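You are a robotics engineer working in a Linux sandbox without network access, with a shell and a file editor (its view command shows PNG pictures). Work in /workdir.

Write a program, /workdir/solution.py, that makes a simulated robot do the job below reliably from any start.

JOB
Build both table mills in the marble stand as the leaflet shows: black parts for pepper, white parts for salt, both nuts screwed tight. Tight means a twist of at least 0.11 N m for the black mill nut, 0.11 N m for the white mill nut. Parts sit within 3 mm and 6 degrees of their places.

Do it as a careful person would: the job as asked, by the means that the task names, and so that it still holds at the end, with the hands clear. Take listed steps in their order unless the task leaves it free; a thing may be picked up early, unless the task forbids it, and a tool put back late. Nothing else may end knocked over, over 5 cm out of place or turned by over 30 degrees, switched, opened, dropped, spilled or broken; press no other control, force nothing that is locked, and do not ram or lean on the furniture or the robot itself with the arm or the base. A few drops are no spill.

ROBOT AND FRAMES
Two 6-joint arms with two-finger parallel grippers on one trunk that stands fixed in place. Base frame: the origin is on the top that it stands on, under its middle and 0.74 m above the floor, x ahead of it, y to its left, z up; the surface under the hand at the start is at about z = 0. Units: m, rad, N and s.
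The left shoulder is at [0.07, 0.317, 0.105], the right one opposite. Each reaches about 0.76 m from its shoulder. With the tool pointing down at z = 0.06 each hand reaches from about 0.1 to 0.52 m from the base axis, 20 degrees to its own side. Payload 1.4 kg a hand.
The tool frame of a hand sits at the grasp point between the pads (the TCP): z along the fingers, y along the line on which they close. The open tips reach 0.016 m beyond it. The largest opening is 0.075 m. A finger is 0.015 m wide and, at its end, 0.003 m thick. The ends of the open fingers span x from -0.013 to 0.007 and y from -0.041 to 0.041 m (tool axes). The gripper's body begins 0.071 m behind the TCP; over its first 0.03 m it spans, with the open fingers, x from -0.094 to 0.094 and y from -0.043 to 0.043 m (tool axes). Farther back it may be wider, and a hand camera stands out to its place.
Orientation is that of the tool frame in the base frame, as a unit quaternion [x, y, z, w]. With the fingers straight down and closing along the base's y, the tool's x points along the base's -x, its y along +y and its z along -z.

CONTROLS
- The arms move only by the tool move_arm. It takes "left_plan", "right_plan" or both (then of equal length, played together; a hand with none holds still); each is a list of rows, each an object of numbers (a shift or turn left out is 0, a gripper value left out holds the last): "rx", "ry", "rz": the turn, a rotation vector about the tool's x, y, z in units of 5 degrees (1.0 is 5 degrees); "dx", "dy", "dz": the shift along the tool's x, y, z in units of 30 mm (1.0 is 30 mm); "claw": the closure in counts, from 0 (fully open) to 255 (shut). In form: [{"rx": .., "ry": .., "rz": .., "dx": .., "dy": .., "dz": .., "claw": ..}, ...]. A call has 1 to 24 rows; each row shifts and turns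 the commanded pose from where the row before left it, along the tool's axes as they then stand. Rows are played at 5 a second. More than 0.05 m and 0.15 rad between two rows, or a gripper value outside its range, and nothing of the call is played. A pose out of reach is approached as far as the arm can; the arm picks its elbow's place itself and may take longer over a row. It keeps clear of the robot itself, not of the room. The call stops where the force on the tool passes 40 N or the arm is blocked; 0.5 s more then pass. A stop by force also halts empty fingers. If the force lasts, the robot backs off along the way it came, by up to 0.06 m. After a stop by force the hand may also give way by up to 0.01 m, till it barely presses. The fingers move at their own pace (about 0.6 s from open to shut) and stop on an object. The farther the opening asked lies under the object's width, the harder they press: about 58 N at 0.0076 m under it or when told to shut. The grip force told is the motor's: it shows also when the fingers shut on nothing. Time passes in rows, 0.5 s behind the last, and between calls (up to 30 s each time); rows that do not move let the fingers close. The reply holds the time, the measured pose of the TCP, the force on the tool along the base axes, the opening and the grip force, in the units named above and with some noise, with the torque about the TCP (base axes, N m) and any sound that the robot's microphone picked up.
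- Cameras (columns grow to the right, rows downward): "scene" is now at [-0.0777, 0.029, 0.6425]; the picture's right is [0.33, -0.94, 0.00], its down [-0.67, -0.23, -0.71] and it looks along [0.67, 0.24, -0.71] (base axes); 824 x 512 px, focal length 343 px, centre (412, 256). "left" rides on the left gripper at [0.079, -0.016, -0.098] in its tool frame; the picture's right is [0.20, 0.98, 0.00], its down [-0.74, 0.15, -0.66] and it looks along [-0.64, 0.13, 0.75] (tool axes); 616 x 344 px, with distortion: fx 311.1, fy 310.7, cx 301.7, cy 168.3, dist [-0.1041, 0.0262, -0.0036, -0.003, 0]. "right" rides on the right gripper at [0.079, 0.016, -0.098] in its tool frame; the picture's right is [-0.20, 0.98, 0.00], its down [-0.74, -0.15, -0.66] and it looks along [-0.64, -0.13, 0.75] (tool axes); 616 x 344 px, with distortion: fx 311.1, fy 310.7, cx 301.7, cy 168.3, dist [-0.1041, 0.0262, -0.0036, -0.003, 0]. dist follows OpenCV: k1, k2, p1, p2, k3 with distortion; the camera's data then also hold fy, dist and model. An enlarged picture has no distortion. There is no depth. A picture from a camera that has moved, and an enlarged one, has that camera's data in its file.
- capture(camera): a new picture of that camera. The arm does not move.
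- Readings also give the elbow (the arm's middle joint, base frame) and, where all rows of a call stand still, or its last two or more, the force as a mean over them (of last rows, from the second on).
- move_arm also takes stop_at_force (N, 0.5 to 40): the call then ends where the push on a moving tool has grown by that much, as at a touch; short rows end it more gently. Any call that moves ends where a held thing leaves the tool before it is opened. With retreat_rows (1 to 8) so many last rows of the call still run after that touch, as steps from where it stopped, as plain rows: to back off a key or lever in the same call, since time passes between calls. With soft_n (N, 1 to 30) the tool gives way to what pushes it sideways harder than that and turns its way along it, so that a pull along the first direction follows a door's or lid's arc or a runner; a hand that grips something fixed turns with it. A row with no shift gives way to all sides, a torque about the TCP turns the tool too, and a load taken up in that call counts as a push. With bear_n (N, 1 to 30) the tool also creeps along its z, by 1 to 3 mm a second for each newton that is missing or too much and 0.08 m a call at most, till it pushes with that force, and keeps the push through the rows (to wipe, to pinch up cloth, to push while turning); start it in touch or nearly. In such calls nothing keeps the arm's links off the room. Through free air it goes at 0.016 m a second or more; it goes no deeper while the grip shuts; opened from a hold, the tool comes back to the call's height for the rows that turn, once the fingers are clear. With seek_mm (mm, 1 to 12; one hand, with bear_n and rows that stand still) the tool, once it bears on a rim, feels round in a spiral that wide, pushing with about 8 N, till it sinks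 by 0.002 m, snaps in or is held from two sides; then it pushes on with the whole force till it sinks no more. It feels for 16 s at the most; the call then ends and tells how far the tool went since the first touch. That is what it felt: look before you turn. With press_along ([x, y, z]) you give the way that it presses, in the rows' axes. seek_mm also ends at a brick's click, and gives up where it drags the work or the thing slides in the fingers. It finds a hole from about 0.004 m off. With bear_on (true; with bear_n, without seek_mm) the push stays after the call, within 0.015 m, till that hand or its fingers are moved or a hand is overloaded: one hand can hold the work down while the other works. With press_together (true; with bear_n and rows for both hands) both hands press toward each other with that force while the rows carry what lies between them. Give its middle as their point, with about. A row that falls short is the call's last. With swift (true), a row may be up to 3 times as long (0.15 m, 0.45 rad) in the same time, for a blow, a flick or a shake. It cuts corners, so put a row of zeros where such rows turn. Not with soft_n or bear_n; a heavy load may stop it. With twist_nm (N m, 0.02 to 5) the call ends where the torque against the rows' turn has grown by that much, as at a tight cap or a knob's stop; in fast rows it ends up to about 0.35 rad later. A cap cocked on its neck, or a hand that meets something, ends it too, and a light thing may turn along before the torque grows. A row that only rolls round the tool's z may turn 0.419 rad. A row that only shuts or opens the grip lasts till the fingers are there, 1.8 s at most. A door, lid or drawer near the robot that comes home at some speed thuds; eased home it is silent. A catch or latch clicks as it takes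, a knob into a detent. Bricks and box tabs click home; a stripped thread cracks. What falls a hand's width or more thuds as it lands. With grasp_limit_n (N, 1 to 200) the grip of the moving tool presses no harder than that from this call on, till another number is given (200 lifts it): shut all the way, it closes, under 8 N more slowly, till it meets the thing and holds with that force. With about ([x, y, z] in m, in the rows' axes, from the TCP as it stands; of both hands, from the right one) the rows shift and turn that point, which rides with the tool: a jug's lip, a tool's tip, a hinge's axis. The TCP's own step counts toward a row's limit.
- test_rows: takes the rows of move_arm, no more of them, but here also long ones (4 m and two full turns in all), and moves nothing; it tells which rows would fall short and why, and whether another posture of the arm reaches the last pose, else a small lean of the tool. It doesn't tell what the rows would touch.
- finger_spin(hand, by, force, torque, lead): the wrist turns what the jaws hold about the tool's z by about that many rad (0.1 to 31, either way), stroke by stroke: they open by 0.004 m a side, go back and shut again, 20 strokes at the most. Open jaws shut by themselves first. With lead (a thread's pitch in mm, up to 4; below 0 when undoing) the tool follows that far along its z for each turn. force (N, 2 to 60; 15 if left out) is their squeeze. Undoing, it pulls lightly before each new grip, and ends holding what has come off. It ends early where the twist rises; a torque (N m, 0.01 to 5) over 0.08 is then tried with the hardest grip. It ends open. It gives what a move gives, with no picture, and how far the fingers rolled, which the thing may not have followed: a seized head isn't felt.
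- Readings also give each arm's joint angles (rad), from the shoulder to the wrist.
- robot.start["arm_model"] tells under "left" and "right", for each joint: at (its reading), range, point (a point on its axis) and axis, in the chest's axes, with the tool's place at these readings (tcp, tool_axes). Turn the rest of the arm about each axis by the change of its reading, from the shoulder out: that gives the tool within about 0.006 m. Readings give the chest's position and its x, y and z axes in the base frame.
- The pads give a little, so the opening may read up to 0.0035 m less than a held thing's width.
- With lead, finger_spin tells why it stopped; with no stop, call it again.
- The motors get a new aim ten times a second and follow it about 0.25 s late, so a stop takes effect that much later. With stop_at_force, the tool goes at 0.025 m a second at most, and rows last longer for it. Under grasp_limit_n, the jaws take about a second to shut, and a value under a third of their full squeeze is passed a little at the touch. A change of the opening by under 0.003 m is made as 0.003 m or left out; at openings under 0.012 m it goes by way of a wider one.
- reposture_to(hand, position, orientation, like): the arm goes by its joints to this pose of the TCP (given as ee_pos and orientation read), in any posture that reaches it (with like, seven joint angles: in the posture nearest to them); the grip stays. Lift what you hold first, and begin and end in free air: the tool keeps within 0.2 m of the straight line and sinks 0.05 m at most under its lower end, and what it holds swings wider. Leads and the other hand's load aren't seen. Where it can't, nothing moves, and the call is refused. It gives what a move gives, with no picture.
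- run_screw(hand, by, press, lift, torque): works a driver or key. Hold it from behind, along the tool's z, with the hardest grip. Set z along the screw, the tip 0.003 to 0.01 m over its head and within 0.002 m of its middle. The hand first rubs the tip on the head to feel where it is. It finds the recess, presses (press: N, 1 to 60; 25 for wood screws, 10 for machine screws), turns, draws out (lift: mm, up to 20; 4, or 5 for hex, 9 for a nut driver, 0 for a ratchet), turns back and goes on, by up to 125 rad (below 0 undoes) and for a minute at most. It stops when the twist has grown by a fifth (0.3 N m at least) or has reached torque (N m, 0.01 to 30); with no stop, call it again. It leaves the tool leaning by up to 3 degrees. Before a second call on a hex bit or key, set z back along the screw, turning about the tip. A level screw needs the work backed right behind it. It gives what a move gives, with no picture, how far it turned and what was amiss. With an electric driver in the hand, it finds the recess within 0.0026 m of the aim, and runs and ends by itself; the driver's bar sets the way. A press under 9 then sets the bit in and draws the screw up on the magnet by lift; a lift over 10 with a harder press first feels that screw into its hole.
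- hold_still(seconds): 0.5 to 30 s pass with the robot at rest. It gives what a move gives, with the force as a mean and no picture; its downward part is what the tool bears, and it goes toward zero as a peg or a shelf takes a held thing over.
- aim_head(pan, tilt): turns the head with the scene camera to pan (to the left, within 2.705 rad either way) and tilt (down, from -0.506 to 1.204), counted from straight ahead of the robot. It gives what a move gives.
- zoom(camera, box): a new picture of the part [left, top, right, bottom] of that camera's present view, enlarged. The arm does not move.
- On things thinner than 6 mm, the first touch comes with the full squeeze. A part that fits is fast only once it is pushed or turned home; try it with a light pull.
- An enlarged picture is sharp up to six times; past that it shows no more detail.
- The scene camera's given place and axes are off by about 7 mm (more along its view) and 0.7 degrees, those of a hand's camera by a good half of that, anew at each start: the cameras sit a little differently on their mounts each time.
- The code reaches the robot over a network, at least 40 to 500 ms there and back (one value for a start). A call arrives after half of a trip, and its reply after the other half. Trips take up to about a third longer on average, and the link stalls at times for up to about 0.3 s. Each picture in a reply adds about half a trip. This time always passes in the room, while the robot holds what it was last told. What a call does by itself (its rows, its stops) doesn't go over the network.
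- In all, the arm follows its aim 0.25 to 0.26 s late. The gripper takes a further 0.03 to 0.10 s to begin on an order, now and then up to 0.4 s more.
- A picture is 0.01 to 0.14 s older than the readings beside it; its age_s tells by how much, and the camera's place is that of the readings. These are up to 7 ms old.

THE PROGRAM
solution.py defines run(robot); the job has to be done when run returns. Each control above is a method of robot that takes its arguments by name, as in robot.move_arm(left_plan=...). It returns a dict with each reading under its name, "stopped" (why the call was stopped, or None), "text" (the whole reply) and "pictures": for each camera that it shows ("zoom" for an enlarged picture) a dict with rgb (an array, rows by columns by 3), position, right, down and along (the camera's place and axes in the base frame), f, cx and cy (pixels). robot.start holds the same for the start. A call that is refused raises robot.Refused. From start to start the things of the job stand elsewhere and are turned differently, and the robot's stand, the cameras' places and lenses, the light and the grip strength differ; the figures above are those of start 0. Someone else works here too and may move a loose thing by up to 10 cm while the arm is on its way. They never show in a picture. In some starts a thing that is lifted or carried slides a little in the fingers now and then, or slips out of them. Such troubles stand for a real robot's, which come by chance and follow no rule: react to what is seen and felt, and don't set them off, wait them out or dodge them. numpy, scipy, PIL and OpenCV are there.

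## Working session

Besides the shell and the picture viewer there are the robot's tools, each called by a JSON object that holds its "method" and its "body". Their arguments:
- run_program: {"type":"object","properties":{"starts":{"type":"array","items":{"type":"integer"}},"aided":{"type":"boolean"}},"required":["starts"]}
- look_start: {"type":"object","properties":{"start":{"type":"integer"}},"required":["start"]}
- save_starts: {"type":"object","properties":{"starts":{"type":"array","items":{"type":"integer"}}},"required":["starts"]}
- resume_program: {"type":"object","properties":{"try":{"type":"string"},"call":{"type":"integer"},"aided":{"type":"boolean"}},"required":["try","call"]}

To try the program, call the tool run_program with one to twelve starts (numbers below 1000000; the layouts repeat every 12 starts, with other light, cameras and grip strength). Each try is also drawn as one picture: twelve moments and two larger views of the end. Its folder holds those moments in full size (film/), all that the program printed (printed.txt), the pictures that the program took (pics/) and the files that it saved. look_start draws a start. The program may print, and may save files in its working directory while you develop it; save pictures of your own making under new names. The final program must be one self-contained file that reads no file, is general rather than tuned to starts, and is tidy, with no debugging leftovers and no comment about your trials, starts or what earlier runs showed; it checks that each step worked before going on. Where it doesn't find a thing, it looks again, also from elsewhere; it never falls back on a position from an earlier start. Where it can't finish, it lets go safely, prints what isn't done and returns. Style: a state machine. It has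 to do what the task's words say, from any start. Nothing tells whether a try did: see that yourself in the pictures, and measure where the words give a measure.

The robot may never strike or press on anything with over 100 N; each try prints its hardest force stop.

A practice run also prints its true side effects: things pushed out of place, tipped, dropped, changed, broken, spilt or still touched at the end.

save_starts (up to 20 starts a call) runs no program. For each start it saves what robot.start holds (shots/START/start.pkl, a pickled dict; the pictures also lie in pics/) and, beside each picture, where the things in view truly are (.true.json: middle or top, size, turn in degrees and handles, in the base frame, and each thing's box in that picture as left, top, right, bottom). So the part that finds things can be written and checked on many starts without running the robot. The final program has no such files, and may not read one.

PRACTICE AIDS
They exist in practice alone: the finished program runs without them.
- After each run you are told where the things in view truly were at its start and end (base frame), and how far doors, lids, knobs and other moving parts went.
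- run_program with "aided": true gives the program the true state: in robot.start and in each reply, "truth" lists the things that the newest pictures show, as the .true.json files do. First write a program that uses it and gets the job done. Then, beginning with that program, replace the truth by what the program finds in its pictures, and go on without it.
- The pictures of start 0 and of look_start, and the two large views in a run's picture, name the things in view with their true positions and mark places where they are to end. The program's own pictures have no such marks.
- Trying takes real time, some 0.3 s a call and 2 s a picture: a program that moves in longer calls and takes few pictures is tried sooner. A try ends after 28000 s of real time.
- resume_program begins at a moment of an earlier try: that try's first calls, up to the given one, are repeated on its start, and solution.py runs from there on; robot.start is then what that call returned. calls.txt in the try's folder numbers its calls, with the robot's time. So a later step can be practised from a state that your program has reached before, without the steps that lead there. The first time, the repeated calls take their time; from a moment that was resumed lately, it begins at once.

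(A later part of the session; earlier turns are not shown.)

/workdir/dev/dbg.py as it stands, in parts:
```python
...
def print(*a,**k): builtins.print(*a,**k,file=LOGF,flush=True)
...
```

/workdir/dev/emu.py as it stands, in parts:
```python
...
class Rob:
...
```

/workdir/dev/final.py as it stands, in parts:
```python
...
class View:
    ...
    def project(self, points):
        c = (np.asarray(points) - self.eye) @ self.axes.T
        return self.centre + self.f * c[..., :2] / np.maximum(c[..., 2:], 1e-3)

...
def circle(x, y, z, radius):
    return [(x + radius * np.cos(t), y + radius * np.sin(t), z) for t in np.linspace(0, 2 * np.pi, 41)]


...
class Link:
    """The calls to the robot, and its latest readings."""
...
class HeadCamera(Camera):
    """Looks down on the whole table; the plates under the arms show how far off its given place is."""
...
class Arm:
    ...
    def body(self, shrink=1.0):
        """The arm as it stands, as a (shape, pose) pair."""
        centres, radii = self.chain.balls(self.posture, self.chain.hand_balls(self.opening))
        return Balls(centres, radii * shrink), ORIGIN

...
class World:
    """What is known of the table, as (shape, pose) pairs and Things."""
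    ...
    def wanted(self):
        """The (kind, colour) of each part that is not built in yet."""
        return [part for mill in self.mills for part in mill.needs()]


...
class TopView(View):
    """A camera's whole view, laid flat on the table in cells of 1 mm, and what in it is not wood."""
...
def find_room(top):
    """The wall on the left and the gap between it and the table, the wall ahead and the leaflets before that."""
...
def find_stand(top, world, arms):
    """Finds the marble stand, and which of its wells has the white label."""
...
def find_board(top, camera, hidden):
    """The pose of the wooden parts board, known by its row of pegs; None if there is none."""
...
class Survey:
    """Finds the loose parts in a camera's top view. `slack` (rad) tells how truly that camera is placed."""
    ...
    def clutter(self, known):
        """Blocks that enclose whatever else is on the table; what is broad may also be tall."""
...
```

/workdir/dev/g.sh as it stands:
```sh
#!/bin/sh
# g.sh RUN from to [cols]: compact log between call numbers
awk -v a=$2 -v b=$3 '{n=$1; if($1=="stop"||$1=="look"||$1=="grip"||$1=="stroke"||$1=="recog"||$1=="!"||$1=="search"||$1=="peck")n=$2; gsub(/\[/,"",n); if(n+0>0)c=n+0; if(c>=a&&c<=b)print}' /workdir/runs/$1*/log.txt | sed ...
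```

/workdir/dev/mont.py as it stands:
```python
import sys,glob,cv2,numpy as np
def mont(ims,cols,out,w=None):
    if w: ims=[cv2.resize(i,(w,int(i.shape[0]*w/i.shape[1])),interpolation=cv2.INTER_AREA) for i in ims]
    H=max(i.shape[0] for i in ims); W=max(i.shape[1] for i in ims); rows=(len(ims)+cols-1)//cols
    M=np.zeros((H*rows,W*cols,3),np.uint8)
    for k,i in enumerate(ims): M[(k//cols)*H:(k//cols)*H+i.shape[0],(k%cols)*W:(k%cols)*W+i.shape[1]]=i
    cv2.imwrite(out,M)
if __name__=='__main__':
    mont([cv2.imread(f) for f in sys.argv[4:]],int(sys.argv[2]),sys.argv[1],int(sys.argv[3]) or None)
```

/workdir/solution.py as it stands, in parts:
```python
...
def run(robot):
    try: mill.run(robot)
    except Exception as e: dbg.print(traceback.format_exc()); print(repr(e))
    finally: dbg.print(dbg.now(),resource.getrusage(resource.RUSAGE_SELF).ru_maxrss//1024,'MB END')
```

```bash
cd /workdir/dev; sed -n 330,559p p2_vision.py; sed -n 170,352p p3_arm.py
```

```text
SHAPES = {
    "jar": Turned(
        [[(0, 0), (25, 0), (28, 4), (25.7, 88), (25.5, 90), (20.8, 90), (20.8, 100), (19.8, 102), (17.7, 102),
          (17.5, 96), (3, 96), (3, 146.5), (1.8, 148), (0, 148)]],
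        [(27.6, 6, 25.4, 84, 0.3), (20.8, 91, 20.7, 100, 1), (3, 97, 3, 139, 1), (2.75, 140, 2.75, 146.3, 2)],
        [(25.5, 90, 1), (25.6, 87.8, 0.4), (19.8, 102, 0.7), (17.7, 102, 0.7), (20.8, 90, 0.3), (17.5, 96, 0.3),
         (27, 1, 0.3), (3.05, 140.2, 2), (1.9, 148, 1)],
        [(28, 0, 90), (21, 90, 102), (3, 102, 148)], (90, 102, 19.5)),
    "spring": Turned(
        [[(4.8, 0), (6.3, 0), (6.3, 16), (4.8, 16)]],
        [(6.2, 1, 6.2, 15, 1)],
        [(6.15, 0.5, 1), (6.15, 15.5, 1), (4.72, 15.8, 0.7), (4.72, 0.2, 0.7)], reversible=True),
    "ring": Turned(
        [[(13, 0), (16.3, 0), (17, 23), (16.3, 24), (13, 24)]],
        [(16.75, 1, 16.9, 23, 1)],
        [(16.6, 0.4, 1), (16.9, 23.4, 1), (13, 24, 1), (13, 0, 1)], reversible=True),
    "cone": Turned(
        [[(3.6, 0), (8.2, 0), (11.7, 10), (11.7, 19), (9, 20), (3.6, 20)]],
        [(8.65, 0.5, 11.8, 10, 1), (11.8, 10, 11.8, 18.5, 1)],
        [(8.35, 0, 1), (11.8, 10, 0.3), (11.75, 19, 0.7), (3.65, 20, 1.5), (3.65, 0, 1.5)]),
    "crown": Turned(
        [[(22, 0), (25.7, 0), (27, 48), (25.6, 50), (3.7, 50), (3.7, 44), (22, 44)]],
        [(25.7, 1, 27, 47, 1)],
        [(25.5, 0.3, 0.5), (25.7, 50, 1), (26.9, 48, 0.3), (3.7, 50, 3), (22, 0, 0.5)], face=(46, 50, 18)),
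    "nut": Turned(
        [[(0, 12), (3.2, 12), (3.2, 0), (12.3, 0), (13, 1), (13, 14.5), (11, 17), (0, 17)]],
        [(13.05, 1, 13.05, 14.5, 1)],
        [(12.6, 0.4, 1), (13.05, 14.5, 0.3), (11.05, 17, 1), (3.2, 0, 1.5)]),
}
JAR_BODY = drum(28, 90).topped(drum(21, 12), 0.09)
SEATS = {"jar": 0.0, "spring": 0.096, "ring": 0.096, "cone": 0.112, "crown": 0.090, "nut": 0.140}


# ---------------------------------------------------------------------------------- fitting

class Fit:
    """Lays a shape's edges onto those of a picture, starting from a guessed pose.

    `spread` (m) and `tilt` (rad) tell how far off the guess may be: each is one size, one for each
    base axis, or an ellipsoid. `screens` are (shape, pose) pairs that may stand in front. `span`
    limits the edges that count to these heights of the shape. It tilts about its middle, or about
    the height `pivot`.
    """

    SLACKS = (5, 4, 3, 2.2, 1.6, 1.2, 1.0, 1.0)

    def __init__(self, view, shape, guess, spread, tilt=0.05, screens=(), span=None, pivot=None):
        self.view, self.shape, self.guess, self.span = view, shape, guess, span
        outline = shape.edges(guess, view.eye, shape.radius / 3)[0]
        outline = np.vstack([outline, guess.point(shape.corners[::3] * (1.05, 1.05, 1.0))])
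        self.screens = [(solid, place) for solid, place in screens if solid.hides(place, outline, view.eye).any()]
        height = np.mean(span) if span else max(shape.height, 0) / 2
        self.pivot_height = height if pivot is None else pivot
        self.pivot, middle = guess.on_axis(self.pivot_height), guess.on_axis(height)
        self.pose, self.score, self.share, self.whole_weight = guess, 0.0, 0.0, 1.0
        self.scale = view.f / max(view.depth(middle), 0.02)
        self.spacing = np.clip(shape.radius * self.scale / 14, 2, 6) / self.scale
        spread, tilt = (size if np.ndim(size) == 2 else np.eye(3) * size for size in (spread, tilt))
        self.prior = np.linalg.inv(block_diag(spread @ spread, tilt @ tilt))
        sight = unit(middle - view.eye)
        self.deeper = sight / np.sqrt(sight @ self.prior[:3, :3] @ sight)
        to_pixels = self.scale * (view.axes[:2] - np.outer((view.project(middle) - view.centre) / view.f, view.axes[2]))
        self.scatter = to_pixels @ spread @ spread @ to_pixels.T

    def edges(self, pose):
        points, tangents, weights = self.shape.edges(pose, self.view.eye, self.spacing)
        keep = np.ones(len(points), bool)
        if self.span:
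            heights = pose.local(points)[:, 2]
            keep &= (heights >= self.span[0]) & (heights <= self.span[1])
        self.whole_weight = weights[keep].clip(0).sum()
        for shape, place in self.screens:
            keep &= ~shape.hides(place, points, self.view.eye)
        return points[keep], tangents[keep], weights[keep]

    def in_picture(self, points, tangents):
        pixels = self.view.project(points)
        run = unit(self.view.project(points + tangents * 1e-4) - pixels)
        return pixels, run[:, ::-1] * (1, -1)

    def votes(self, guess):
        """A grid of shifts (px) of a guess, and how well the picture bears out each."""
        points, tangents, weights = self.edges(guess)
        reach = int(np.clip(1.25 * np.sqrt(self.scatter.diagonal().max()), 2, 130))
        pixels, normals = self.in_picture(points, tangents)
        bins = np.round(bearing(normals) / np.pi * View.BINS).astype(int) % View.BINS
        maps = [np.pad(m, 2 * reach + 1, constant_values=0.12) for m in self.view.edge_maps()]
        total = np.zeros((2 * reach + 1,) * 2, np.float32)
        near = self.view.holds(pixels, -2 * reach + 2)
        for (x, y), k, weight in zip(np.round(pixels[near] / 2).astype(int) + reach + 1, bins[near], weights[near]):
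            total += np.float32(weight) * maps[k][y:y + 2 * reach + 1, x:x + 2 * reach + 1]
        shifts = 2.0 * np.stack(np.meshgrid(*[np.arange(-reach, reach + 1)] * 2), axis=-1)
        return shifts, total / max(weights[near].clip(0).sum(), 1e-6)

    def starts(self, guess, count):
        """The likeliest shifts of a guess across the line of sight."""
        shifts, votes = self.votes(guess)
        total = votes - 0.006 * np.sum(shifts @ np.linalg.inv(self.scatter) * shifts, axis=-1)
        rows, columns = np.nonzero(total == ndimage.maximum_filter(total, 5))
        best = np.argsort(-total[rows, columns])[:count]
        return [guess.shifted(shifts[rows[i], columns[i]] @ self.view.axes[:2] / self.scale) for i in best]

    def error(self, pose):
        return np.r_[pose.on_axis(self.pivot_height) - self.pivot, rotvec_of(pose.R @ self.guess.R.T)]

    def refine(self, pose):
        """Draws the edges, round by round, to the picture's edges within a shrinking slack (px)."""
        for round_number, slack in enumerate(self.SLACKS):
            if round_number % 3 == 0:
                points, tangents, weights = self.edges(pose)
                local, runs = pose.local(points), tangents @ pose.R
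            points = pose.point(local)
            pixels, normals = self.in_picture(points, runs @ pose.R.T)
            offsets = np.linspace(-2.5, 2.5, 21) * slack
            worth, strength = self.view.edge_profiles(pixels, normals, offsets, 1.6 if slack > 2 else 1.1)
            crest = (strength / (ndimage.maximum_filter1d(strength, int(8 / slack) * 2 + 1, axis=1) + 1e-6)) ** 6
            belief = worth * crest * np.exp(-0.5 * (offsets / slack) ** 2)
            mass = belief.sum(axis=1) + 1e-9
            misses = belief @ offsets / mass
            trust = belief.max(axis=1)
            trust = weights.clip(0) * self.view.holds(pixels) * trust / (trust + 0.15) / (6 * (slack ** 2 + 0.5))
            pivot = pose.on_axis(self.pivot_height)
            pull = (self.view.f * normals @ self.view.axes[:2]
                    - np.sum(normals * (pixels - self.view.centre), axis=1)[:, None] * self.view.axes[2])
            pull /= self.view.depth(points)[:, None]
            J = np.c_[pull, np.cross(points - pivot, pull)]
            step = np.linalg.solve(J.T @ (J * trust[:, None]) + self.prior,
                                   1.3 * J.T @ (trust * misses) - self.prior @ self.error(pose))
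            pose = pose.turned(step[3:], pivot).shifted(step[:3])
        return pose

    def rate(self, pose):
        """The share of the edges that the picture bears out, and the share that is in view."""
        points, tangents, weights = self.edges(pose)
        pixels, normals = self.in_picture(points, tangents)
        shown = self.view.holds(pixels)
        weight = weights[shown].clip(0).sum()
        if np.sum(weights[shown] > 0) < 8:
            return 0.0, 0.0
        worth, strength = self.view.edge_profiles(pixels, normals, np.arange(-4.0, 5.0), 1.1)
        worth = worth[:, 3:6].max(axis=1) * (strength[:, 3:6].max(axis=1) / (strength.max(axis=1) + 1e-6)) ** 2
        return max(worth[shown] @ weights[shown] / weight, 0.0), weight / self.whole_weight

    @property
    def evidence(self):
        """The score, raised for a shape that explains much: for choosing among shapes."""
        explained = self.score * self.share * self.whole_weight * self.spacing
        return self.score * min(1.0, 0.4 + self.share) + 0.06 * np.log(explained / 0.1 + 1e-3)

    def detail(self):
        """The picture's fine detail, pixel by pixel, inside the shape's outline."""
        return np.r_[self.view.detail()[self.view.cover(self.shape, self.pose, 2) > 0], 0.0]

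    def skin(self):
        """Points of the shape's upper part that the picture shows."""
        low, high, radius = self.shape.face
        points = self.pose.point([p for z in np.linspace(low, high, 5) for p in circle(0, 0, z, radius)[::2]])
        for shape, place in self.screens:
            points = points[~shape.hides(place, points, self.view.eye)]
        return points if len(points) else self.pose.p[None]

    def paleness(self):
        """How bright the shape is in blue, against what lies around it."""
        around = self.pose.on_axis(self.shape.height / 4) + circle(0, 0, 0, self.shape.radius + 0.025)
        own, other = (self.view.sample(self.view.rgb, self.view.project(points))[:, 2]
                      for points in (self.skin(), around))
        return np.percentile(own, 70) / (np.percentile(other, 60) + 1)

    def run(self, tries=3):
        """Searches and refines; with no tries, only refines the guess."""
        points = self.edges(self.guess)[0]
        if len(points) < 8:
            return self
        growth = np.ptp(self.view.project(points + self.deeper) - self.view.project(points), axis=0).max()
        guesses = [self.guess.shifted(k * self.deeper) for k in ((0, -1.3, 1.3) if growth > 8 else (0,))]
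        best = -np.inf
        for start in [start for guess in guesses for start in self.starts(guess, tries)] or [self.guess]:
            pose = self.refine(start)
            score, share = self.rate(pose)
            error = self.error(pose)
            merit = score * share ** 0.3 - 0.004 * error @ self.prior @ error
            if merit > best:
                best, self.pose, self.score, self.share = merit, pose, score, share
        return self


class CoilFit(Fit):
    """Fits the free end of a spring that is held over a mill, a (shape, pose) pair.

    From the side its outline is faint and any coil might pass for its end. But the end is full of fine detail, and
    beyond it there are neither detail nor edges.
    """

    SLACKS = Fit.SLACKS[3:]
    END = Turned(SHAPES["spring"].section, [(6.2, 0.3, 6.2, 15, 1)],
                 [(6.15, 0.1, 1), (6.15, 1.5, 1), (6.15, 15.5, 1), (4.72, 15.8, 0.7),
                  (6.15, -1.7, -0.4), (6.15, -3.3, -0.4)])

    def __init__(self, view, mill, guess, spread, tilt, screens):
        super().__init__(view, self.END, guess, spread, tilt, screens)
        end, halo, skin = (view.cover(drum(radius, height), guess * Pose(-UP * sink * MM))
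                           for radius, height, sink in ((6, 4.5, 0), (9, 5.5, 3), (6.8, 16, 0.5)))
        x, y, width, height = cv2.boundingRect(end | halo)
        clear, means = 1 - view.cover(*mill, int(1.2 * MM * self.scale)), []
        for region, counts in ((end, np.ones_like(clear)), (halo > skin, clear)):
            region = np.float32(region[y:y + height, x:x + width])
            detail, area = (cv2.matchTemplate(np.float32(image), region, cv2.TM_CCORR) / region.sum()
                            for image in (counts * view.detail() / 3, counts))
            means.append((detail + 0.045) / (area + 0.15))
        self.contrast, self.corner = means[0] - means[1], vec(x, y)

    def votes(self, guess):
        rows, columns = np.indices(self.contrast.shape)[:, ::2, ::2]
        return np.dstack([columns, rows]) - self.corner, self.contrast[rows, columns]

    def rate(self, pose):
        shift = self.view.project(pose.p[None]) - self.view.project(self.guess.p)
        return (super().rate(pose)[0] + View.sample(self.contrast, self.corner + shift)[0]) / 2, 1.0


def rough_fit(view, shape, guess, screens, height=0.0):
    """Fits a large shape, around this height of it, for a camera that errs most in where it points."""
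    middle = guess.on_axis(height)
    sight, fits = middle - view.eye, []
    spread = lopsided(sight, 0.008, 0.006 + 0.04 * norm(sight))
    for roll in (0.0, -0.045, 0.045):
        if not any(fit.score > 0.7 for fit in fits):
            rolled = guess.turned(unit(sight) * roll, middle)
            fits.append(Fit(view, shape, rolled, spread, 0.05, screens, pivot=height).run(4))
    return max(fits, key=lambda fit: fit.score)
        return self.whole.holds(pixels, 30) & (pixels[..., 1] < 0.6 * self.whole.size[1])

    def with_bearings(self, landmarks, screens):
        """A copy, good while the arm stands, whose error is measured by known (shape, pose) pairs if they show."""
        view = self.enlarge(self.whole.size / 2, 1.0)
        middle = Pose(view.on_plane(view.size * (0.5, 0.35)))
        fit = rough_fit(view, Group([(shape, middle.inverse() * pose) for shape, pose in landmarks]), middle, screens)
        camera = copy.copy(self)
        camera.error = fit.pose * middle.inverse() if fit.score > 0.55 else ORIGIN
        return camera

    def true_up(self):
        """Measures the camera's offset by where it sees its own fingertips; the clearest measurement holds."""
        pose = self.arm.pose
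        view = self.look(pose.point(vec(0, 0, -0.005)), 0.045)
        fit = Fit(view, fingertips(self.arm.opening), pose, 0.005, 0.005).run(2)
        if fit.score > self.trust:
            self.trust, self.shift = fit.score, self.shift - pose.local(fit.pose.p)


class Arm:
    """Moves one arm through poses that are given as the readings give them."""

    STEP, TURN = 0.035, 0.13

    def __init__(self, link, name, side):
        self.link, self.name, self.chain = link, name, Chain(side)
        self.camera = HandCamera(self)
        self.load = None        # the Thing in the fingers
        self.grip = self.first_grip = None      # its pose in the tool's frame: now, and as it was taken

    def reading(self, what):
        return np.array(self.link.readings[f"{self.name}_{what}"], float)

    @property
    def pose(self):
        return Pose(self.reading("ee_pos"), Rotation.from_quat(self.reading("orientation")).as_matrix())

    @property
    def opening(self):
        return float(self.reading("gripper_width"))

    @property
    def posture(self):
        return self.chain.solve(self.pose.p, self.pose.R)[0]

    def body(self, shrink=1.0):
        """The arm as it stands, as a (shape, pose) pair."""
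        centres, radii = self.chain.balls(self.posture, self.chain.hand_balls(self.opening))
        return Balls(centres, radii * shrink), ORIGIN

    def fingers(self):
        """The fingers as they stand, as (shape, pose) pairs."""
        pose = self.pose
        return [(block, pose * Pose((0, side * self.opening / 2, 0))) for side in (-1, 1) for block in FINGERS[side]]

    def screens(self, camera):
        """The arm as far as it may hide things from this camera."""
        if camera is not self.camera:
            return [self.body(0.85)]
        centres, radii = self.chain.balls(self.posture, np.zeros((0, 4)))
        return self.fingers() + [(PALM, self.pose), (Balls(centres, 0.85 * radii), ORIGIN)]

    @staticmethod
    def rows(poses):
        rows = []
        for a, b in zip(poses, poses[1:]):
            step = np.r_[a.local(b.p) / 0.03, rotvec_of(a.R.T @ b.R) / np.radians(5)]
            rows.append(dict(zip(("dx", "dy", "dz", "rx", "ry", "rz"), map(float, step))))
        return rows

    @staticmethod
    def claw_row(opening):
        return {"claw": float(np.clip(255 * (1 - opening / WIDEST), 0, 255))}

    def play(self, rows, **options):
        """Plays rows. Tells whether a stop that was asked for ended them; any other stop is a Trouble."""
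        options = {name: value for name, value in options.items() if value is not None}
        for first in range(0, len(rows), 24):
            stopped = self.link.call("move_arm", **{f"{self.name}_plan": rows[first:first + 24]}, **options)["stopped"]
            if stopped and "asked" not in stopped:
                raise Trouble(f"the {self.name} arm {stopped.split(';')[0]}")
            if stopped:
                return True
        return False

    def reaches(self, poses):
        """Whether the robot, which keeps clear of its body by its own rules, would go through these poses."""
        first = self.chain.solve(poses[0].p, poses[0].R)[0]
        lead = [Pose(*self.chain.links(q)[:2]) for q in np.linspace(self.posture, first, 6, endpoint=False)]
        reply = self.link.call("test_rows", **{f"{self.name}_plan": self.rows(lead + poses)})
        short = re.search(r"short: row ([\d, ]+)", reply["text"])
        return not short or max(map(int, re.findall(r"\d+", short.group(1)))) < len(lead)

    def line(self, start, goal, step, turn):
        swing = rotvec_of(goal.R @ start.R.T)
        count = int(max(norm(goal.p - start.p) / step, norm(swing) / turn)) + 1
        return [Pose(start.p + (goal.p - start.p) * t, rot(swing * t) @ start.R) for t in np.linspace(0, 1, count + 1)]

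    def slide(self, goal, step=0.015, **options):
        """Moves in a straight line; tells whether a touch stopped it."""
        return self.play(self.rows(self.line(self.pose, goal, step, 0.1)), **options)

    def settle(self, goal, tolerance=1.0 * MM):
        """Moves in a straight line, and again for what the soft joints left over."""
        for _ in range(3):
            self.slide(goal)
            if norm(self.pose.p - goal.p) < tolerance:
                break
        if norm(self.pose.p - goal.p) > 0.008:
            raise Trouble(f"the {self.name} arm fell short of its goal")

    def sweep(self, postures):
        """Moves evenly from posture to posture, slowly at the ends."""
        poses = [Pose(*self.chain.links(postures[0])[:2])]
        for a, b in zip(postures, postures[1:]):
            p, R = self.chain.links(np.linspace(a, b, 200))[:2]
            turns = Rotation.from_matrix(R[1:] @ np.swapaxes(R[:-1], 1, 2)).magnitude()
            effort = np.r_[0, np.cumsum(np.maximum(norm(np.diff(p, axis=0)) / self.STEP, turns / self.TURN))]
            marks = np.linspace(0, effort[-1], int(effort[-1]) + 2)
            marks = np.sort(np.r_[marks[1:], 0.3 * marks[1], marks[-1] - 0.3 * marks[1]])
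            for t in np.interp(marks, effort, np.linspace(0, 1, 200)):
                poses.append(Pose(*self.chain.links(a + (b - a) * t)[:2]))
        self.play(self.rows(poses))

    def open(self, opening):
        if abs(opening - self.opening) > 0.003:
            self.play([self.claw_row(opening)])

    @staticmethod
    def centred(grip, shape):
        """A part's pose in the tool's frame, drawn to the middle between the fingers."""
        endwise = abs(grip.axis[1]) > 0.7
        held = grip.on_axis(shape.height / 2 if endwise else np.clip(grip.local(TIPS)[2], 0, shape.height))
        squared = grip.axis * ((0, 1, 0) if endwise else (1, 0, 1))
        return grip.turned(turn_onto(grip.axis, squared), held).shifted(vec(0, -held[1], 0))

    def take(self, thing, pose, force):
        """Shuts the fingers on a part that was seen at this pose."""
        grip = self.centred(self.pose.inverse() * pose, thing.shape)
        self.play([self.claw_row(0.0)], grasp_limit_n=force)
        self.load, self.grip, self.first_grip = thing, grip, grip
        if not self.holding():
            self.let_go()
            raise Trouble(f"the {self.name} hand got no hold of the {thing}")

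    def review_grip(self, screens=()):
        """Fits the held part, which may have slid or turned between the fingers but cannot have moved through them."""
        shape, across, screens = self.load.shape, self.pose.R[:, 1], self.fingers() + list(screens)

        def fitted(view, grip, slide, turn):
            guess = self.pose * self.centred(grip, shape)
            spread, tilt = lopsided(across, 0.0008, slide), lopsided(across, turn, 0.015)
            return Fit(view, shape, guess, spread, tilt, screens).run()

        corners = (self.pose * self.grip).point(shape.corners)
        fit = fitted(self.camera.look(corners, 0.008), self.grip, 0.0012, 0.025)
        others = [fitted(fit.view, self.first_grip, 0.004, 0.12)] if fit.score < 0.7 else []
        if max(one.score for one in [fit] + others) < 0.5:
            view = self.camera.look(corners, 0.008 + shape.height / 2)
            grips = [self.first_grip.turned(vec(0, turn, 0), TIPS) for turn in (-0.75, -0.5, -0.25, 0.25, 0.5, 0.75)]
            grips += [self.first_grip.shifted(-UP @ self.pose.R * slide)
                      for slide in (0.008, 0.016, 0.024) if slide < shape.height / 2]
            others += [fitted(view, grip, 0.005, 0.12) for grip in grips]
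        moved = [one for one in others if one.score > 0.55 and one.evidence > fit.evidence + 0.1]
        fit = max(moved, key=lambda one: one.evidence, default=fit)
        if fit.score < 0.42:
            return None
        self.grip = self.pose.inverse() * fit.pose
        return fit

    def holding(self):
        shape, grip = self.load.shape, self.first_grip
        width = shape.height if abs(grip.axis[1]) > 0.7 else shape.width_at(grip.local(TIPS)[2])
        return max(width - 0.0085, 0.0015) < self.opening < width + 0.003

    def check_load(self):
        if self.load and not self.holding():
            raise Trouble(f"the {self.name} hand has lost its hold of the {self.load}")

    def let_go(self):
        self.open(self.load.opening)
        self.load = None
```

```bash
cd /workdir; for d in runs/05*/ runs/04[0-8]*/ runs/039*/; do echo -n "$d $(ls $d/ov 2>/dev/null | grep -c pkl) $(ls $d/pics 2>/dev/null | wc -l); "; done; echo; ls runs/051_start74/snap | sort -n | tr '\n' ' '; cat solution.py
```

```text
runs/050_start117/ 80 550; runs/051_start73/ 0 2240; runs/051_start74/ 0 5374; runs/051_start75/ 0 2132; runs/051_start76/ 0 2316; runs/051_start77/ 0 1822; runs/051_start81/ 0 1740; runs/051_start82/ 0 1646; runs/051_start83/ 0 2220; runs/040_start66/ 125 288; runs/041_start62/ 125 732; runs/042_start100/ 0 1202; runs/042_start101/ 0 936; runs/042_start102/ 0 1254; runs/042_start103/ 0 1220; runs/042_start104/ 0 6252; runs/042_start105/ 0 1914; runs/042_start106/ 0 1140; runs/042_start107/ 0 2336; runs/043_start107/ 0 18; runs/044_start107/ 4 464; runs/045_start107/ 41 180; runs/046_start108/ 0 1198; runs/046_start109/ 0 1766; runs/046_start110/ 0 1742; runs/046_start111/ 0 1028; runs/046_start112/ 0 1470; runs/046_start113/ 0 970; runs/046_start114/ 0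 1554; runs/046_start115/ 0 1526; runs/046_start116/ 0 1090; runs/047_start109/ 44 138; runs/048_start112/ 113 392; runs/048_start114/ 91 300; runs/048_start115/ 107 458; runs/048_start39/ 95 338; runs/048_start42/ 95 316; runs/048_start54/ 101 332; runs/048_start61/ 101 328; runs/048_start66/ 96 318; runs/039_start61/ 0 1184; runs/039_start62/ 0 1276; runs/039_start63/ 0 1682; runs/039_start64/ 0 1826; runs/039_start66/ 0 3516; runs/039_start68/ 0 1688; runs/039_start69/ 0 1354; runs/039_start71/ 0 1478; 
first.npy 64.pkl 142.pkl 204.pkl 248.pkl 326.pkl 387.pkl 449.pkl 511.pkl 575.pkl 639.pkl 701.pkl 767.pkl 832.pkl 880.pkl 928.pkl 940.pkl 993.pkl 1047.pkl 1106.pkl 1164.pkl 1218.pkl 1271.pkl 1339.pkl 1376.pkl 1429.pkl 1467.pkl 1529.pkl 1579.pkl 1630.pkl 1685.pkl 1726.pkl 1766.pkl 1802.pkl 1859.pkl 1867.pkl 1910.pkl 1942.pkl 1948.pkl 1988.pkl 2047.pkl 2100.pkl 2159.pkl 2215.pkl 2370.pkl 2463.pkl 2497.pkl 2548.pkl 2591.pkl 2626.pkl 2737.pkl 2775.pkl 3047.pkl 3087.pkl 3455.pkl 3507.pkl 3538.pkl 3576.pkl import sys; sys.path.insert(0,'/workdir/dev')
import mill, dbg, traceback, resource
dbg.OPT.update(pkl=False,snap=True,cap=3600,drop=dict(jar=.25,spring=.4,ring=.7,cone=.4,crown=.5,nut=.7),most=dict(jar=1,spring=1,ring=3,cone=1,crown=2,nut=3),only_to_mill=False,share=(.1,.85))
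def run(robot):
    try: mill.run(robot)
    except Exception as e: dbg.print(traceback.format_exc()); print(repr(e))
    finally: dbg.print(dbg.now(),resource.getrusage(resource.RUSAGE_SELF).ru_maxrss//1024,'MB END')
```

```bash
cd /workdir/dev; cat t8.py; cat first.py; cat lay.py; cat p6_plan.py | sed -n 90,159p
```

```text
from emu import *
import sys
from dbg import kc
for s in map(int,sys.argv[1:]):
    t0=time.time(); r=Rob(s); L=Link(r); h=HeadCamera(L); w=World(); top=TopView(h,3)
    arms=[Arm(L,'left',1),Arm(L,'right',-1)]; B=[a.body(.85) for a in arms]
    w.room=find_room(top); find_stand(top,w,B)
    sv=Survey(h,top,w,B,.01,lambda t:True)
    w.board=find_board(top,h,sv.hidden)
    T=sv.run(w.wanted()); w.clutter=sv.clutter([])
    st=[o for o in truth(s) if 'marble' in o['name']][0]
    print(s,'stand',(w.stand.p[:2]-st['centre'][:2])*1000,'board',w.board and w.board.p,round(time.time()-t0,1),'lack',less(w.wanted(),T))
    tr=[o for o in truth(s) if kc(o)]; txt=[]
    for t in T:
        o=min(tr,key=lambda o:norm(t.middle-o['centre'])); d=norm(t.middle-o['centre'])*1000
        ok=kc(o)==(t.kind,t.colour) and d<15 and abs(np.degrees(np.arccos(t.pose.axis[2]))-o['tilt'])<20
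        txt.append(f"{t.kind[:2]}{t.colour[0]}{t.score:.2f}"+('' if ok else f'<<BAD {t.middle} {t.pose.axis} {d:.0f}>>'))
    print('    ',' '.join(txt))
"""first survey of any try, from its pictures"""
import glob,json,os,cv2,numpy as np,mill
from mill import *
from pics import picfiles
class FakeLink:
    def __init__(o,run,n=12):
        o.P=picfiles(run); o.n=n
    def call(o,control,**a):
        if control=='aim_head': return {}
        f=o.P[o.n]; o.n+=1
        d=json.load(open(f[:-3]+'json')); d['rgb']=cv2.imread(f)[...,::-1].copy()
        return {'pictures':{'zoom':d,'scene':d}}
def first(run):
    h=HeadCamera(FakeLink(run)); return h,TopView(h,3)
def runs():
    return [os.path.basename(r) for k in ('036','039','042','046') for r in sorted(glob.glob(f'/workdir/runs/{k}_start*'),key=lambda r:int(r.split('start')[1]))]
import json,glob,numpy as np
def layout(n):
    T={}
    for f in glob.glob(f'/workdir/shots/{n}/pics/*.true.json'):
        for o in json.load(open(f))['things']: T[o['name'],tuple(o['centre'])]=o
    return list(T.values())
if __name__=='__main__':
    ab={'marble mill stand':'ST','peppercorn jar':'Jb','rock salt jar':'Jw','mill spring':'sp','black grinding ring':'Rb','white grinding ring':'Rw','black grinding cone':'Cb','white grinding cone':'Cw','steel mill crown':'cr','black mill nut':'Nb','white mill nut':'Nw','mill parts board':'BD','leaflet':'LF','bar rest':'bar','black thumb nut':'tn'}
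    for n in range(12):
        L=sorted(layout(n),key=lambda o:ab.get(o['name'],'zz'))
        print(n,' '.join(f"{ab[o['name']]}({o['centre'][0]:.2f},{o['centre'][1]:.2f}{','+str(int(o['yaw'])) if ab[o['name']] in ('ST','BD','LF') else ''}{' z%.3f'%o['foot_top_z'][0] if abs(o['foot_top_z'][0])>.002 else ''}{' T%d'%o['tilt'] if o['tilt']>3 else ''})" for o in L if o['name'] in ab), {o['name'] for o in L if o['name'] not in ab}-{'red crossbar','funnel bridge'})
                for i, j in zip(way, way[1:]):
                    if (i, j) not in free and not self.passable(q[i], q[j], ends, margin):
                        lengths[i, j] = lengths[j, i] = 0.0
                        break
                    free.add((i, j))
                else:
                    return q[way]
            more = q[self.chance.integers(len(q), size=16)] + self.chance.normal(0, 0.25, (16, 6))
            stops += list(np.clip(more, Chain.LOW + 0.05, Chain.HIGH - 0.05))
        raise Trouble(f"there is no free way for the {self.arm.name} arm")

    def vantage(self, points, screens, lookalikes, leans, partner, shunned):
        """A posture from which the hand's camera sees these points well, or None.

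        It is out of line with the places of `lookalikes`. It looks across, and keeps clear of, the sight of an eye at
        `partner`, and stays away from the `shunned` places.
        """
        camera = self.arm.camera
        yaw, lean, distance = grid(TURNS + self.chance.uniform(0, 0.17), leans, (0.21, 0.25, 0.3, 0.36, 0.44))
        R = pointing(yaw, lean)
        sight = R @ camera.sight
        eyes = points.mean(axis=0) - distance[:, None] * sight
        q, slack, room = self.judge((eyes - R @ camera.place)[:, None], R[:, None], floor=0.03)
        good = (room > 0.02) & (slack > 0.1)
        if not good.any():
            return None
        q, slack, room, sight, eyes, distance = (array[good] for array in (q[:, 0], slack, room, sight, eyes, distance))
        across = unit((points.mean(axis=0) - partner) * vec(1, 1, 0))
        cost = 4 * np.mean([any_hides(screens, eyes, point) for point in points], axis=0)
        cost += 3 * self.hiding(q, points, partner) + 2 * (sight @ across) ** 2
        cost += 2.5 * distance + 10 * (0.04 - room) + np.maximum(0.3 - slack, 0)
        cost += sum(2 * np.exp(-(wrap(bearing(place - eyes) - bearing(sight)) / 0.08) ** 2) for place in lookalikes)
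        cost += sum(2 * np.exp(-(norm(eyes - eye) / 0.08) ** 2) for eye in shunned)
        return q[np.argmin(cost)]


class Crew:
    """The arms and the head camera, with what they know of the table."""

    def __init__(self, robot):
        self.link = Link(robot)
        self.left, self.right = self.arms = Arm(self.link, "left", 1), Arm(self.link, "right", -1)
        self.world, self.head, self.chance = World(), None, np.random.default_rng(0)

    def planner(self, arm, opening=None, without=()):
        other = self.right if arm is self.left else self.left
        solids = self.world.solids(without) + [other.body()]
        return Planner(arm, solids, arm.opening if opening is None else opening, self.chance)

    def travel(self, arm, posture):
        arm.sweep(self.planner(arm).route(posture))
        goal = Pose(*arm.chain.links(posture)[:2])
        if norm(arm.pose.p - goal.p) > 0.03:
            raise Trouble(f"the {arm.name} arm did not get to where it was sent")
        arm.check_load()

    def park(self, arm):
        if np.abs(arm.posture - PARK).max() > 0.15:
            self.travel(arm, PARK)

    def wake(self):
        """Parks both arms, by a way that only draws them up and in, and trues all cameras."""
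        for arm in self.arms:
            start = arm.posture
            raised = start - vec(0, 0.5, 0, 0, 0, 0)
            arm.sweep([start, raised, np.r_[PARK[0], raised[1:]]])
            arm.camera.true_up()
            arm.sweep([arm.posture, PARK])
            arm.camera.true_up()
        self.head = HeadCamera(self.link)
```

```bash
cd /workdir/runs; cat 051_start*/log.txt 039_start*/log.txt 048_start*/log.txt | awk '/ PICK /{k=$7; s=($0~/lying/)?"L":(($0~/upside/)?"U":"S")} /^ *grip /{for(i=1;i<=NF;i++) if($i=="w"){ if(k!=""){print k,s,$(i+1); k=""}}}' | python3 -c "
import sys,collections,numpy as np
D=collections.defaultdict(list)
for l in sys.stdin:
    k,s,w=l.split(); D[k,s].append(float(w)*1000)
for k in sorted(D): v=np.sort(D[k]); print(k,len(v),v[:3].round(1),np.median(v).round(1),v[-5:].round(1))
"
```

```text
('cone', 'L') 3 [19.8 20.8 20.9] 20.8 [19.8 20.8 20.9]
('cone', 'S') 30 [20.7 20.7 20.8] 21.0 [22.  22.1 22.3 22.4 22.4]
('cone', 'U') 1 [21.8] 21.8 [21.8]
('crown', 'L') 13 [50.2 50.2 50.2] 50.7 [51.3 51.8 51.8 52.1 52.4]
('crown', 'S') 41 [51.1 51.1 51.2] 52.0 [52.5 52.5 52.5 52.5 53. ]
('crown', 'U') 4 [51.2 51.5 51.6] 51.6 [51.2 51.5 51.6 52. ]
('jar', 'L') 15 [5.6 5.7 5.9] 50.6 [51.2 51.8 53.6 54.5 54.9]
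('jar', 'S') 61 [48.8 49.6 49.6] 50.2 [50.4 50.4 50.4 50.4 50.4]
('nut', 'L') 7 [16.6 24.7 24.7] 25.0 [24.7 25.  25.1 25.2 25.2]
('nut', 'S') 44 [24.5 24.6 24.6] 24.8 [25.3 25.3 25.3 25.4 25.4]
('nut', 'U') 8 [24.7 24.7 25. ] 25.1 [25.1 25.1 25.2 27.8 27.8]
('ring', 'L') 5 [23.7 32.  32. ] 32.0 [23.7 32.  32.  32.2 33. ]
('ring', 'S') 57 [31.9 31.9 32. ] 32.6 [33.  33.  33.1 33.6 33.7]
('spring', 'L') 8 [11.  11.  11.2] 11.2 [11.2 11.2 11.6 11.7 11.8]
('spring', 'S') 57 [11. 11. 11.] 11.2 [11.8 11.8 11.8 11.8 11.8]
```

```bash
cd /workdir/dev; cat > t80.py <<'E'
from emu import *
import sys
from mont import mont
ims=[]
for s in map(int,sys.argv[1:]):
    r=Rob(s); L=Link(r); h=HeadCamera(L); w=World(); top=TopView(h,3)
    arms=[Arm(L,'left',1),Arm(L,'right',-1)]; B=[a.body(.85) for a in arms]
    w.room=find_room(top); find_stand(top,w,B)
    sv=Survey(h,top,w,B,.01,lambda t:True)
    w.board=find_board(top,h,sv.hidden)
    T=sv.run(w.wanted()); w.clutter=sv.clutter([])
    im=(255*(top.rgb[...,::-1]/255)**(1/1.3)).astype(np.uint8).copy()
    for sh,p in w.clutter:
        cv2.polylines(im,[cv2.convexHull(np.round(top.project(sh.corners*vec(1,1,0))).astype(np.int32))],True,(0,255,0),3)
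    cv2.drawContours(im,cv2.findContours(np.uint8(sv.other_job),cv2.RETR_EXTERNAL,cv2.CHAIN_APPROX_NONE)[0],-1,(255,0,255),3)
    for t in T: cv2.circle(im,tuple(np.round(top.project(t.middle)).astype(int)),12,(255,255,0),-1)
    ims.append(im[100:900,100:1500])
mont(ims,3,'/tmp/a.png',600)
E
time python t80.py 12 13 14 15 16 17 18 19 20 21 22 23; python lay.py | sed 's/ \(Jb\|Jw\|sp\|Rb\|Rw\|Cb\|Cw\|cr\|BD\|LF\)([^)]*)//g'
```

```text
0 Nb(0.47,0.51) Nw(0.48,0.21) ST(0.37,0.29,-86) bar(0.40,-0.26) tn(0.47,-0.43) set()
1 Nb(0.33,0.58) Nw(0.45,0.17) ST(0.31,0.38,-88) bar(0.35,-0.20) tn(0.41,-0.38) set()
2 Nw(0.41,0.23) ST(0.30,0.42,-92) bar(0.35,-0.20) tn(0.41,-0.38) set()
3 Nw(0.40,-0.08) ST(0.37,0.30,-89) bar(0.40,-0.26) tn(0.47,-0.43) {'red press base'}
4 Nb(0.31,0.42) Nw(0.49,0.40) ST(0.34,0.27,-91) bar(0.40,-0.35) set()
5 Nb(0.40,0.28) Nw(0.36,-0.04) ST(0.29,0.27,-93) bar(0.35,-0.30) tn(0.41,-0.48) set()
6 Nb(0.14,0.24) Nw(0.26,-0.01) ST(0.40,0.28,92) bar(0.40,-0.46) set()
7 Nb(0.40,0.19) Nw(0.53,0.31) ST(0.30,0.17,-86) bar(0.35,-0.46) set()
8 Nb(0.39,0.08) Nw(0.33,-0.06) ST(0.41,0.26,-122) bar(0.40,-0.41) set()
9 Nb(0.29,0.12) Nw(0.12,0.21) ST(0.33,0.27,-87) bar(0.35,-0.30) tn(0.41,-0.48) set()
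10 Nb(0.46,0.02) Nw(0.28,0.13) ST(0.38,0.30,-89) bar(0.40,-0.26) tn(0.47,-0.43) set()
11 Nb(0.13,0.20) Nw(0.43,0.03) ST(0.38,0.33,-99) bar(0.40,-0.26) set()
real	2m4.916s
user	2m2.758s
sys	0m2.687s
```

View /tmp/a.png

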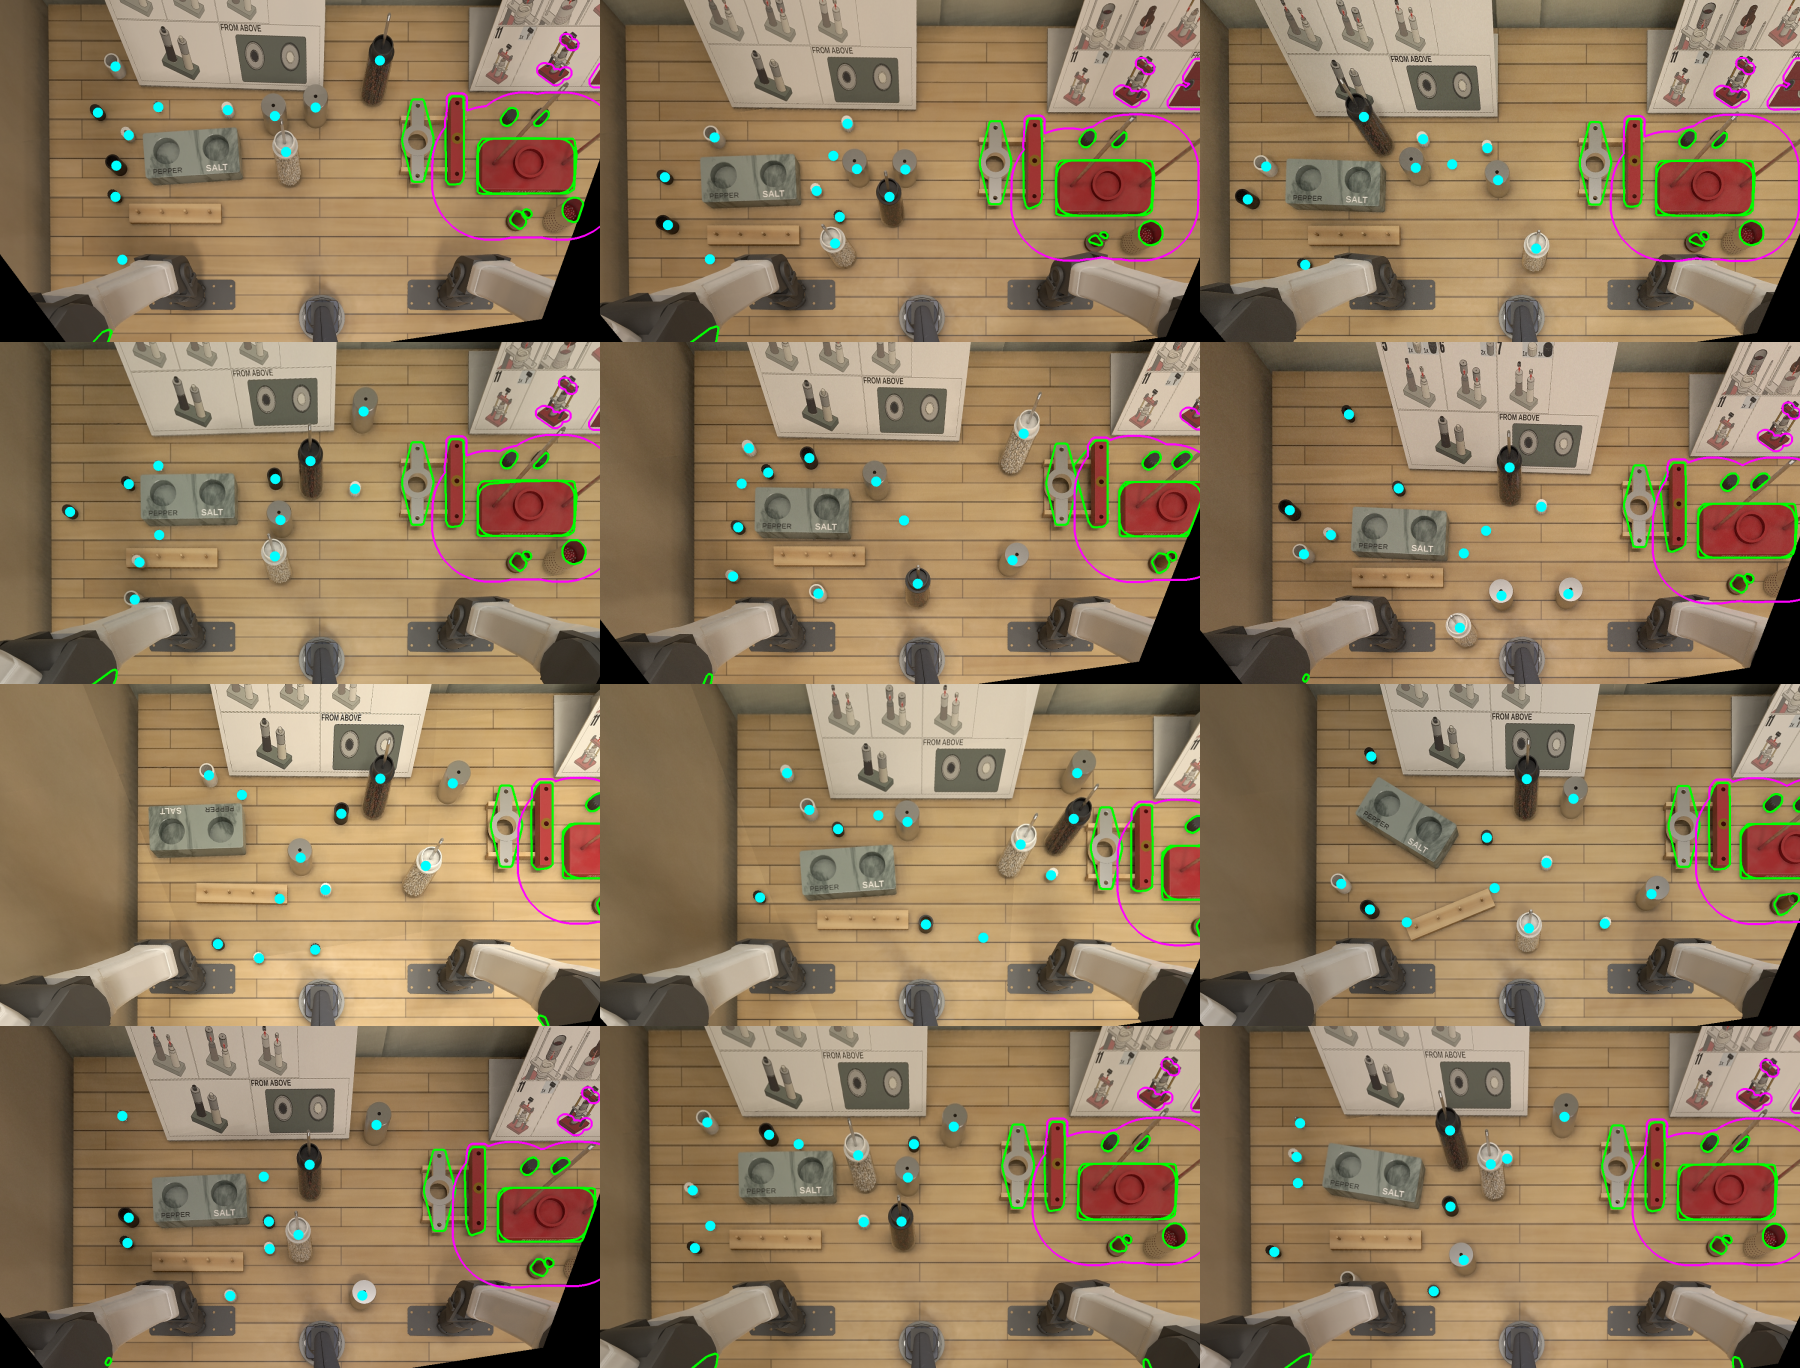

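```bash
cd /workdir/dev; sh g.sh 051_start74 329 770 160 | grep -v -E 'RECOVER|SURVEY|stand' | head -70; for s in 73 75 76 77 81 82 83; do echo == $s; grep -E '^(pick|deliver|search|choose|check|fit_in|regrip|screw|survey|recover):|does not sit' ../runs/051_start$s/log.txt | grep -v injected | cut -c1-90 | sort | uniq -c; done
```

```text
[329 t262 cpu94] PICK left steel spring [354.5 187.3 6.3] lying lean 0.63 side 0.5 open 0.025 hold 0.008
 recog 332 spring-0.0:0.75/0.74 spring-0.0:0.64/0.62 spring+0.0:0.51/0.48 spring+1.0:0.47/0.42 pale 1.05 det 1.7 off [-7.3 -11. 1.9]
 look 335 0.80 d1.5 [8.5 -1.7 45.9]
 look 337 0.72 d1.1 [4. -0.3 24.2]
 stop 338 row 3 : F [0.8 -0.4 1.2]
 look 339 0.73 d1.0 [6.4 -0.1 17.5]
 stop 340 row 2 : F [-0.1 0.1 0.1]
 look 341 0.71 d1.0 [6.1 -0.5 17.7]
 stop 342 row 2 : F [-0.4 1.2 1.3]
 look 343 0.72 d1.0 [5.7 -0.6 18.3]
pick: the fingers did not get round the steel spring
 changes 386 []
 UNMATCHED [('mill spring', array([560., 514., 8.]), 0)]
[390 t300 cpu109] PICK right steel spring [354.5 187.3 6.3] lying lean -0.49 side -0.5 open 0.025 hold 0.009
 recog 393 spring+0.1:0.70/0.67 spring+0.0:0.59/0.56 spring+1.0:0.50/0.47 spring-0.0:0.51/0.46 pale 0.75 det 1.95 off [2.9 -8.5 3.1]
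 look 396 0.66 d1.9 [-11.1 2.5 47.7]
 look 398 0.52 d1.6 [-9.5 -1.6 27.9]
 look 400 0.53 d1.7 [-10.5 4.5 16.9]
 look 402 0.61 d1.7 [-9.6 5.3 16.2]
 look 404 0.59 d1.7 [-10.6 5.6 17.8]
pick: the fingers did not get round the steel spring
 changes 448 []
 UNMATCHED [('mill spring', array([560., 514., 8.]), 0)]
[451 t322 cpu124] PICK right steel spring [354.5 187.3 6.3] lying lean 0.68 side 0.5 open 0.025 hold 0.008
 recog 455 spring+0.0:0.85/0.85 spring-0.0:0.74/0.73 spring+1.0:0.39/0.33 spring+0.0:0.49/0.45 pale 0.95 det 2.03 off [3.6 -6.7 -3.8]
 look 458 0.88 d1.8 [1.6 0.1 47.9]
 look 460 0.81 d1.3 [7.2 -1.6 23.9]
 look 462 0.82 d1.3 [8.2 -4.7 15.7]
 stop 463 row 2 (right hand): the force on t [-0.4 -1.2 0.]
 look 464 0.82 d1.3 [8.9 -6.1 13.7]
 look 466 0.81 d1.3 [8.8 -6.1 13.6]
pick: the fingers did not get round the steel spring
 changes 510 []
 UNMATCHED [('mill spring', array([560., 514., 8.]), 0)]
[513 t363 cpu139] PICK right steel spring [354.5 187.3 6.3] lying lean -0.49 side -0.5 open 0.025 hold 0.009
 recog 517 spring+0.1:0.71/0.69 spring+0.0:0.50/0.45 spring+1.0:0.51/0.47 spring-0.0:0.53/0.49 pale 0.72 det 2.0 off [1.9 -8.8 3.7]
 look 520 0.66 d1.9 [-11.3 2.7 48.1]
 look 522 0.52 d1.7 [-10.1 -1.8 26.1]
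 look 524 0.54 d1.7 [-11.4 2.4 17.4]
 look 526 0.68 d1.7 [-14. 5.5 22.]
 stop 527 row 3 (right hand): the force on t [-0.9 -0.9 2.7]
 look 528 0.65 d1.5 [-14.2 8.2 22.8]
pick: the fingers did not get round the steel spring
 changes 574 []
 UNMATCHED [('mill spring', array([560., 514., 8.]), 0)]
[577 t404 cpu155] PICK left steel spring [354.5 187.3 6.3] lying lean 0.52 side 0.49 open 0.025 hold 0.009
 recog 580 spring-0.1:0.78/0.78 spring-0.0:0.61/0.59 spring+0.0:0.62/0.60 spring+1.0:0.40/0.35 pale 0.95 det 1.65 off [-5.3 -12.1 0.2]
 look 583 0.80 d1.5 [8.7 0. 44.6]
 look 585 0.78 d1.1 [7.1 -0.6 25.5]
 stop 586 row 4 : F [-0.1 -2.5 3.]
 look 587 0.78 d1.0 [6.1 0. 17.1]
 stop 588 row 2 : F [-0.7 -0.1 3.]
 look 589 0.78 d0.9 [6. 0.1 17.]
 stop 590 row 2 : F [-2.1 1.1 2.1]
 look 591 0.78 d0.9 [6.2 0.2 16.9]
pick: the left hand got no hold of the steel spring
 changes 638 []
 UNMATCHED [('mill spring', array([560., 514., 8.]), 0)]
[641 t445 cpu170] PICK right steel spring [354.5 187.3 6.3] lying lean -0.49 side -0.5 open 0.025 hold 0.009
 recog 645 spring+0.0:0.60/0.56 spring+0.0:0.62/0.59 spring-0.0:0.51/0.47 spring+1.0:0.49/0.45 pale 0.71 det 1.87 off [5.5 -6.8 3.1]
 look 648 0.67 d1.8 [-10.4 2.1 48.5]
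 look 650 0.55 d1.6 [-9.6 -1.4 30.3]
 look 652 0.59 d1.6 [-13.8 1.1 17.6]
 look 654 0.60 d1.7 [-14.6 5.5 15.9]
 look 656 0.63 d1.8 [-14.9 5.3 16.3]
pick: the fingers did not get round the steel spring
 changes 700 []
 UNMATCHED [('mill spring', array([560., 514., 8.]), 0)]
[703 t486 cpu185] PICK left steel spring [354.5 187.3 6.3] lying lean -0.17 side 0.21 open 0.025 hold 0.007
 recog 706 spring-0.0:0.54/0.49 spring+0.0:0.47/0.42 spring-0.0:0.44/0.39 spring+1.0:0.46/0.42 pale 0.87 det 1.41 off [-0.1 -7.1 -2.3]
== 73
      1 deliver: the left arm stopped in row 7 (left hand): the held thing left the tool
      1 deliver: the right arm stopped in row 6 (right hand): the held thing left the tool
      1 fit_in: the crown keeps catching on the salt mill
== 75
      1 check: the jar is not seen on the salt mill
      1 deliver: the left arm stopped in row 11 (left hand): the held thing left the tool
== 76
      1 fit_in: the jar does not come in line with the salt mill
      1 pick: the steel spring is not where it was seen
      1 pick: the steel spring was lost from sight
== 77
      1 choose: neither hand can get at the black nut
      1 pick: the black nut is not where it was seen
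      1 pick: the left arm stopped in row 4 (left hand): the held thing left the tool
      2 pick: the steel spring is not where it was seen
== 81
== 82
      1 check: the nut is not seen on the salt mill
== 83
      2 choose: neither hand can get at the steel spring
```

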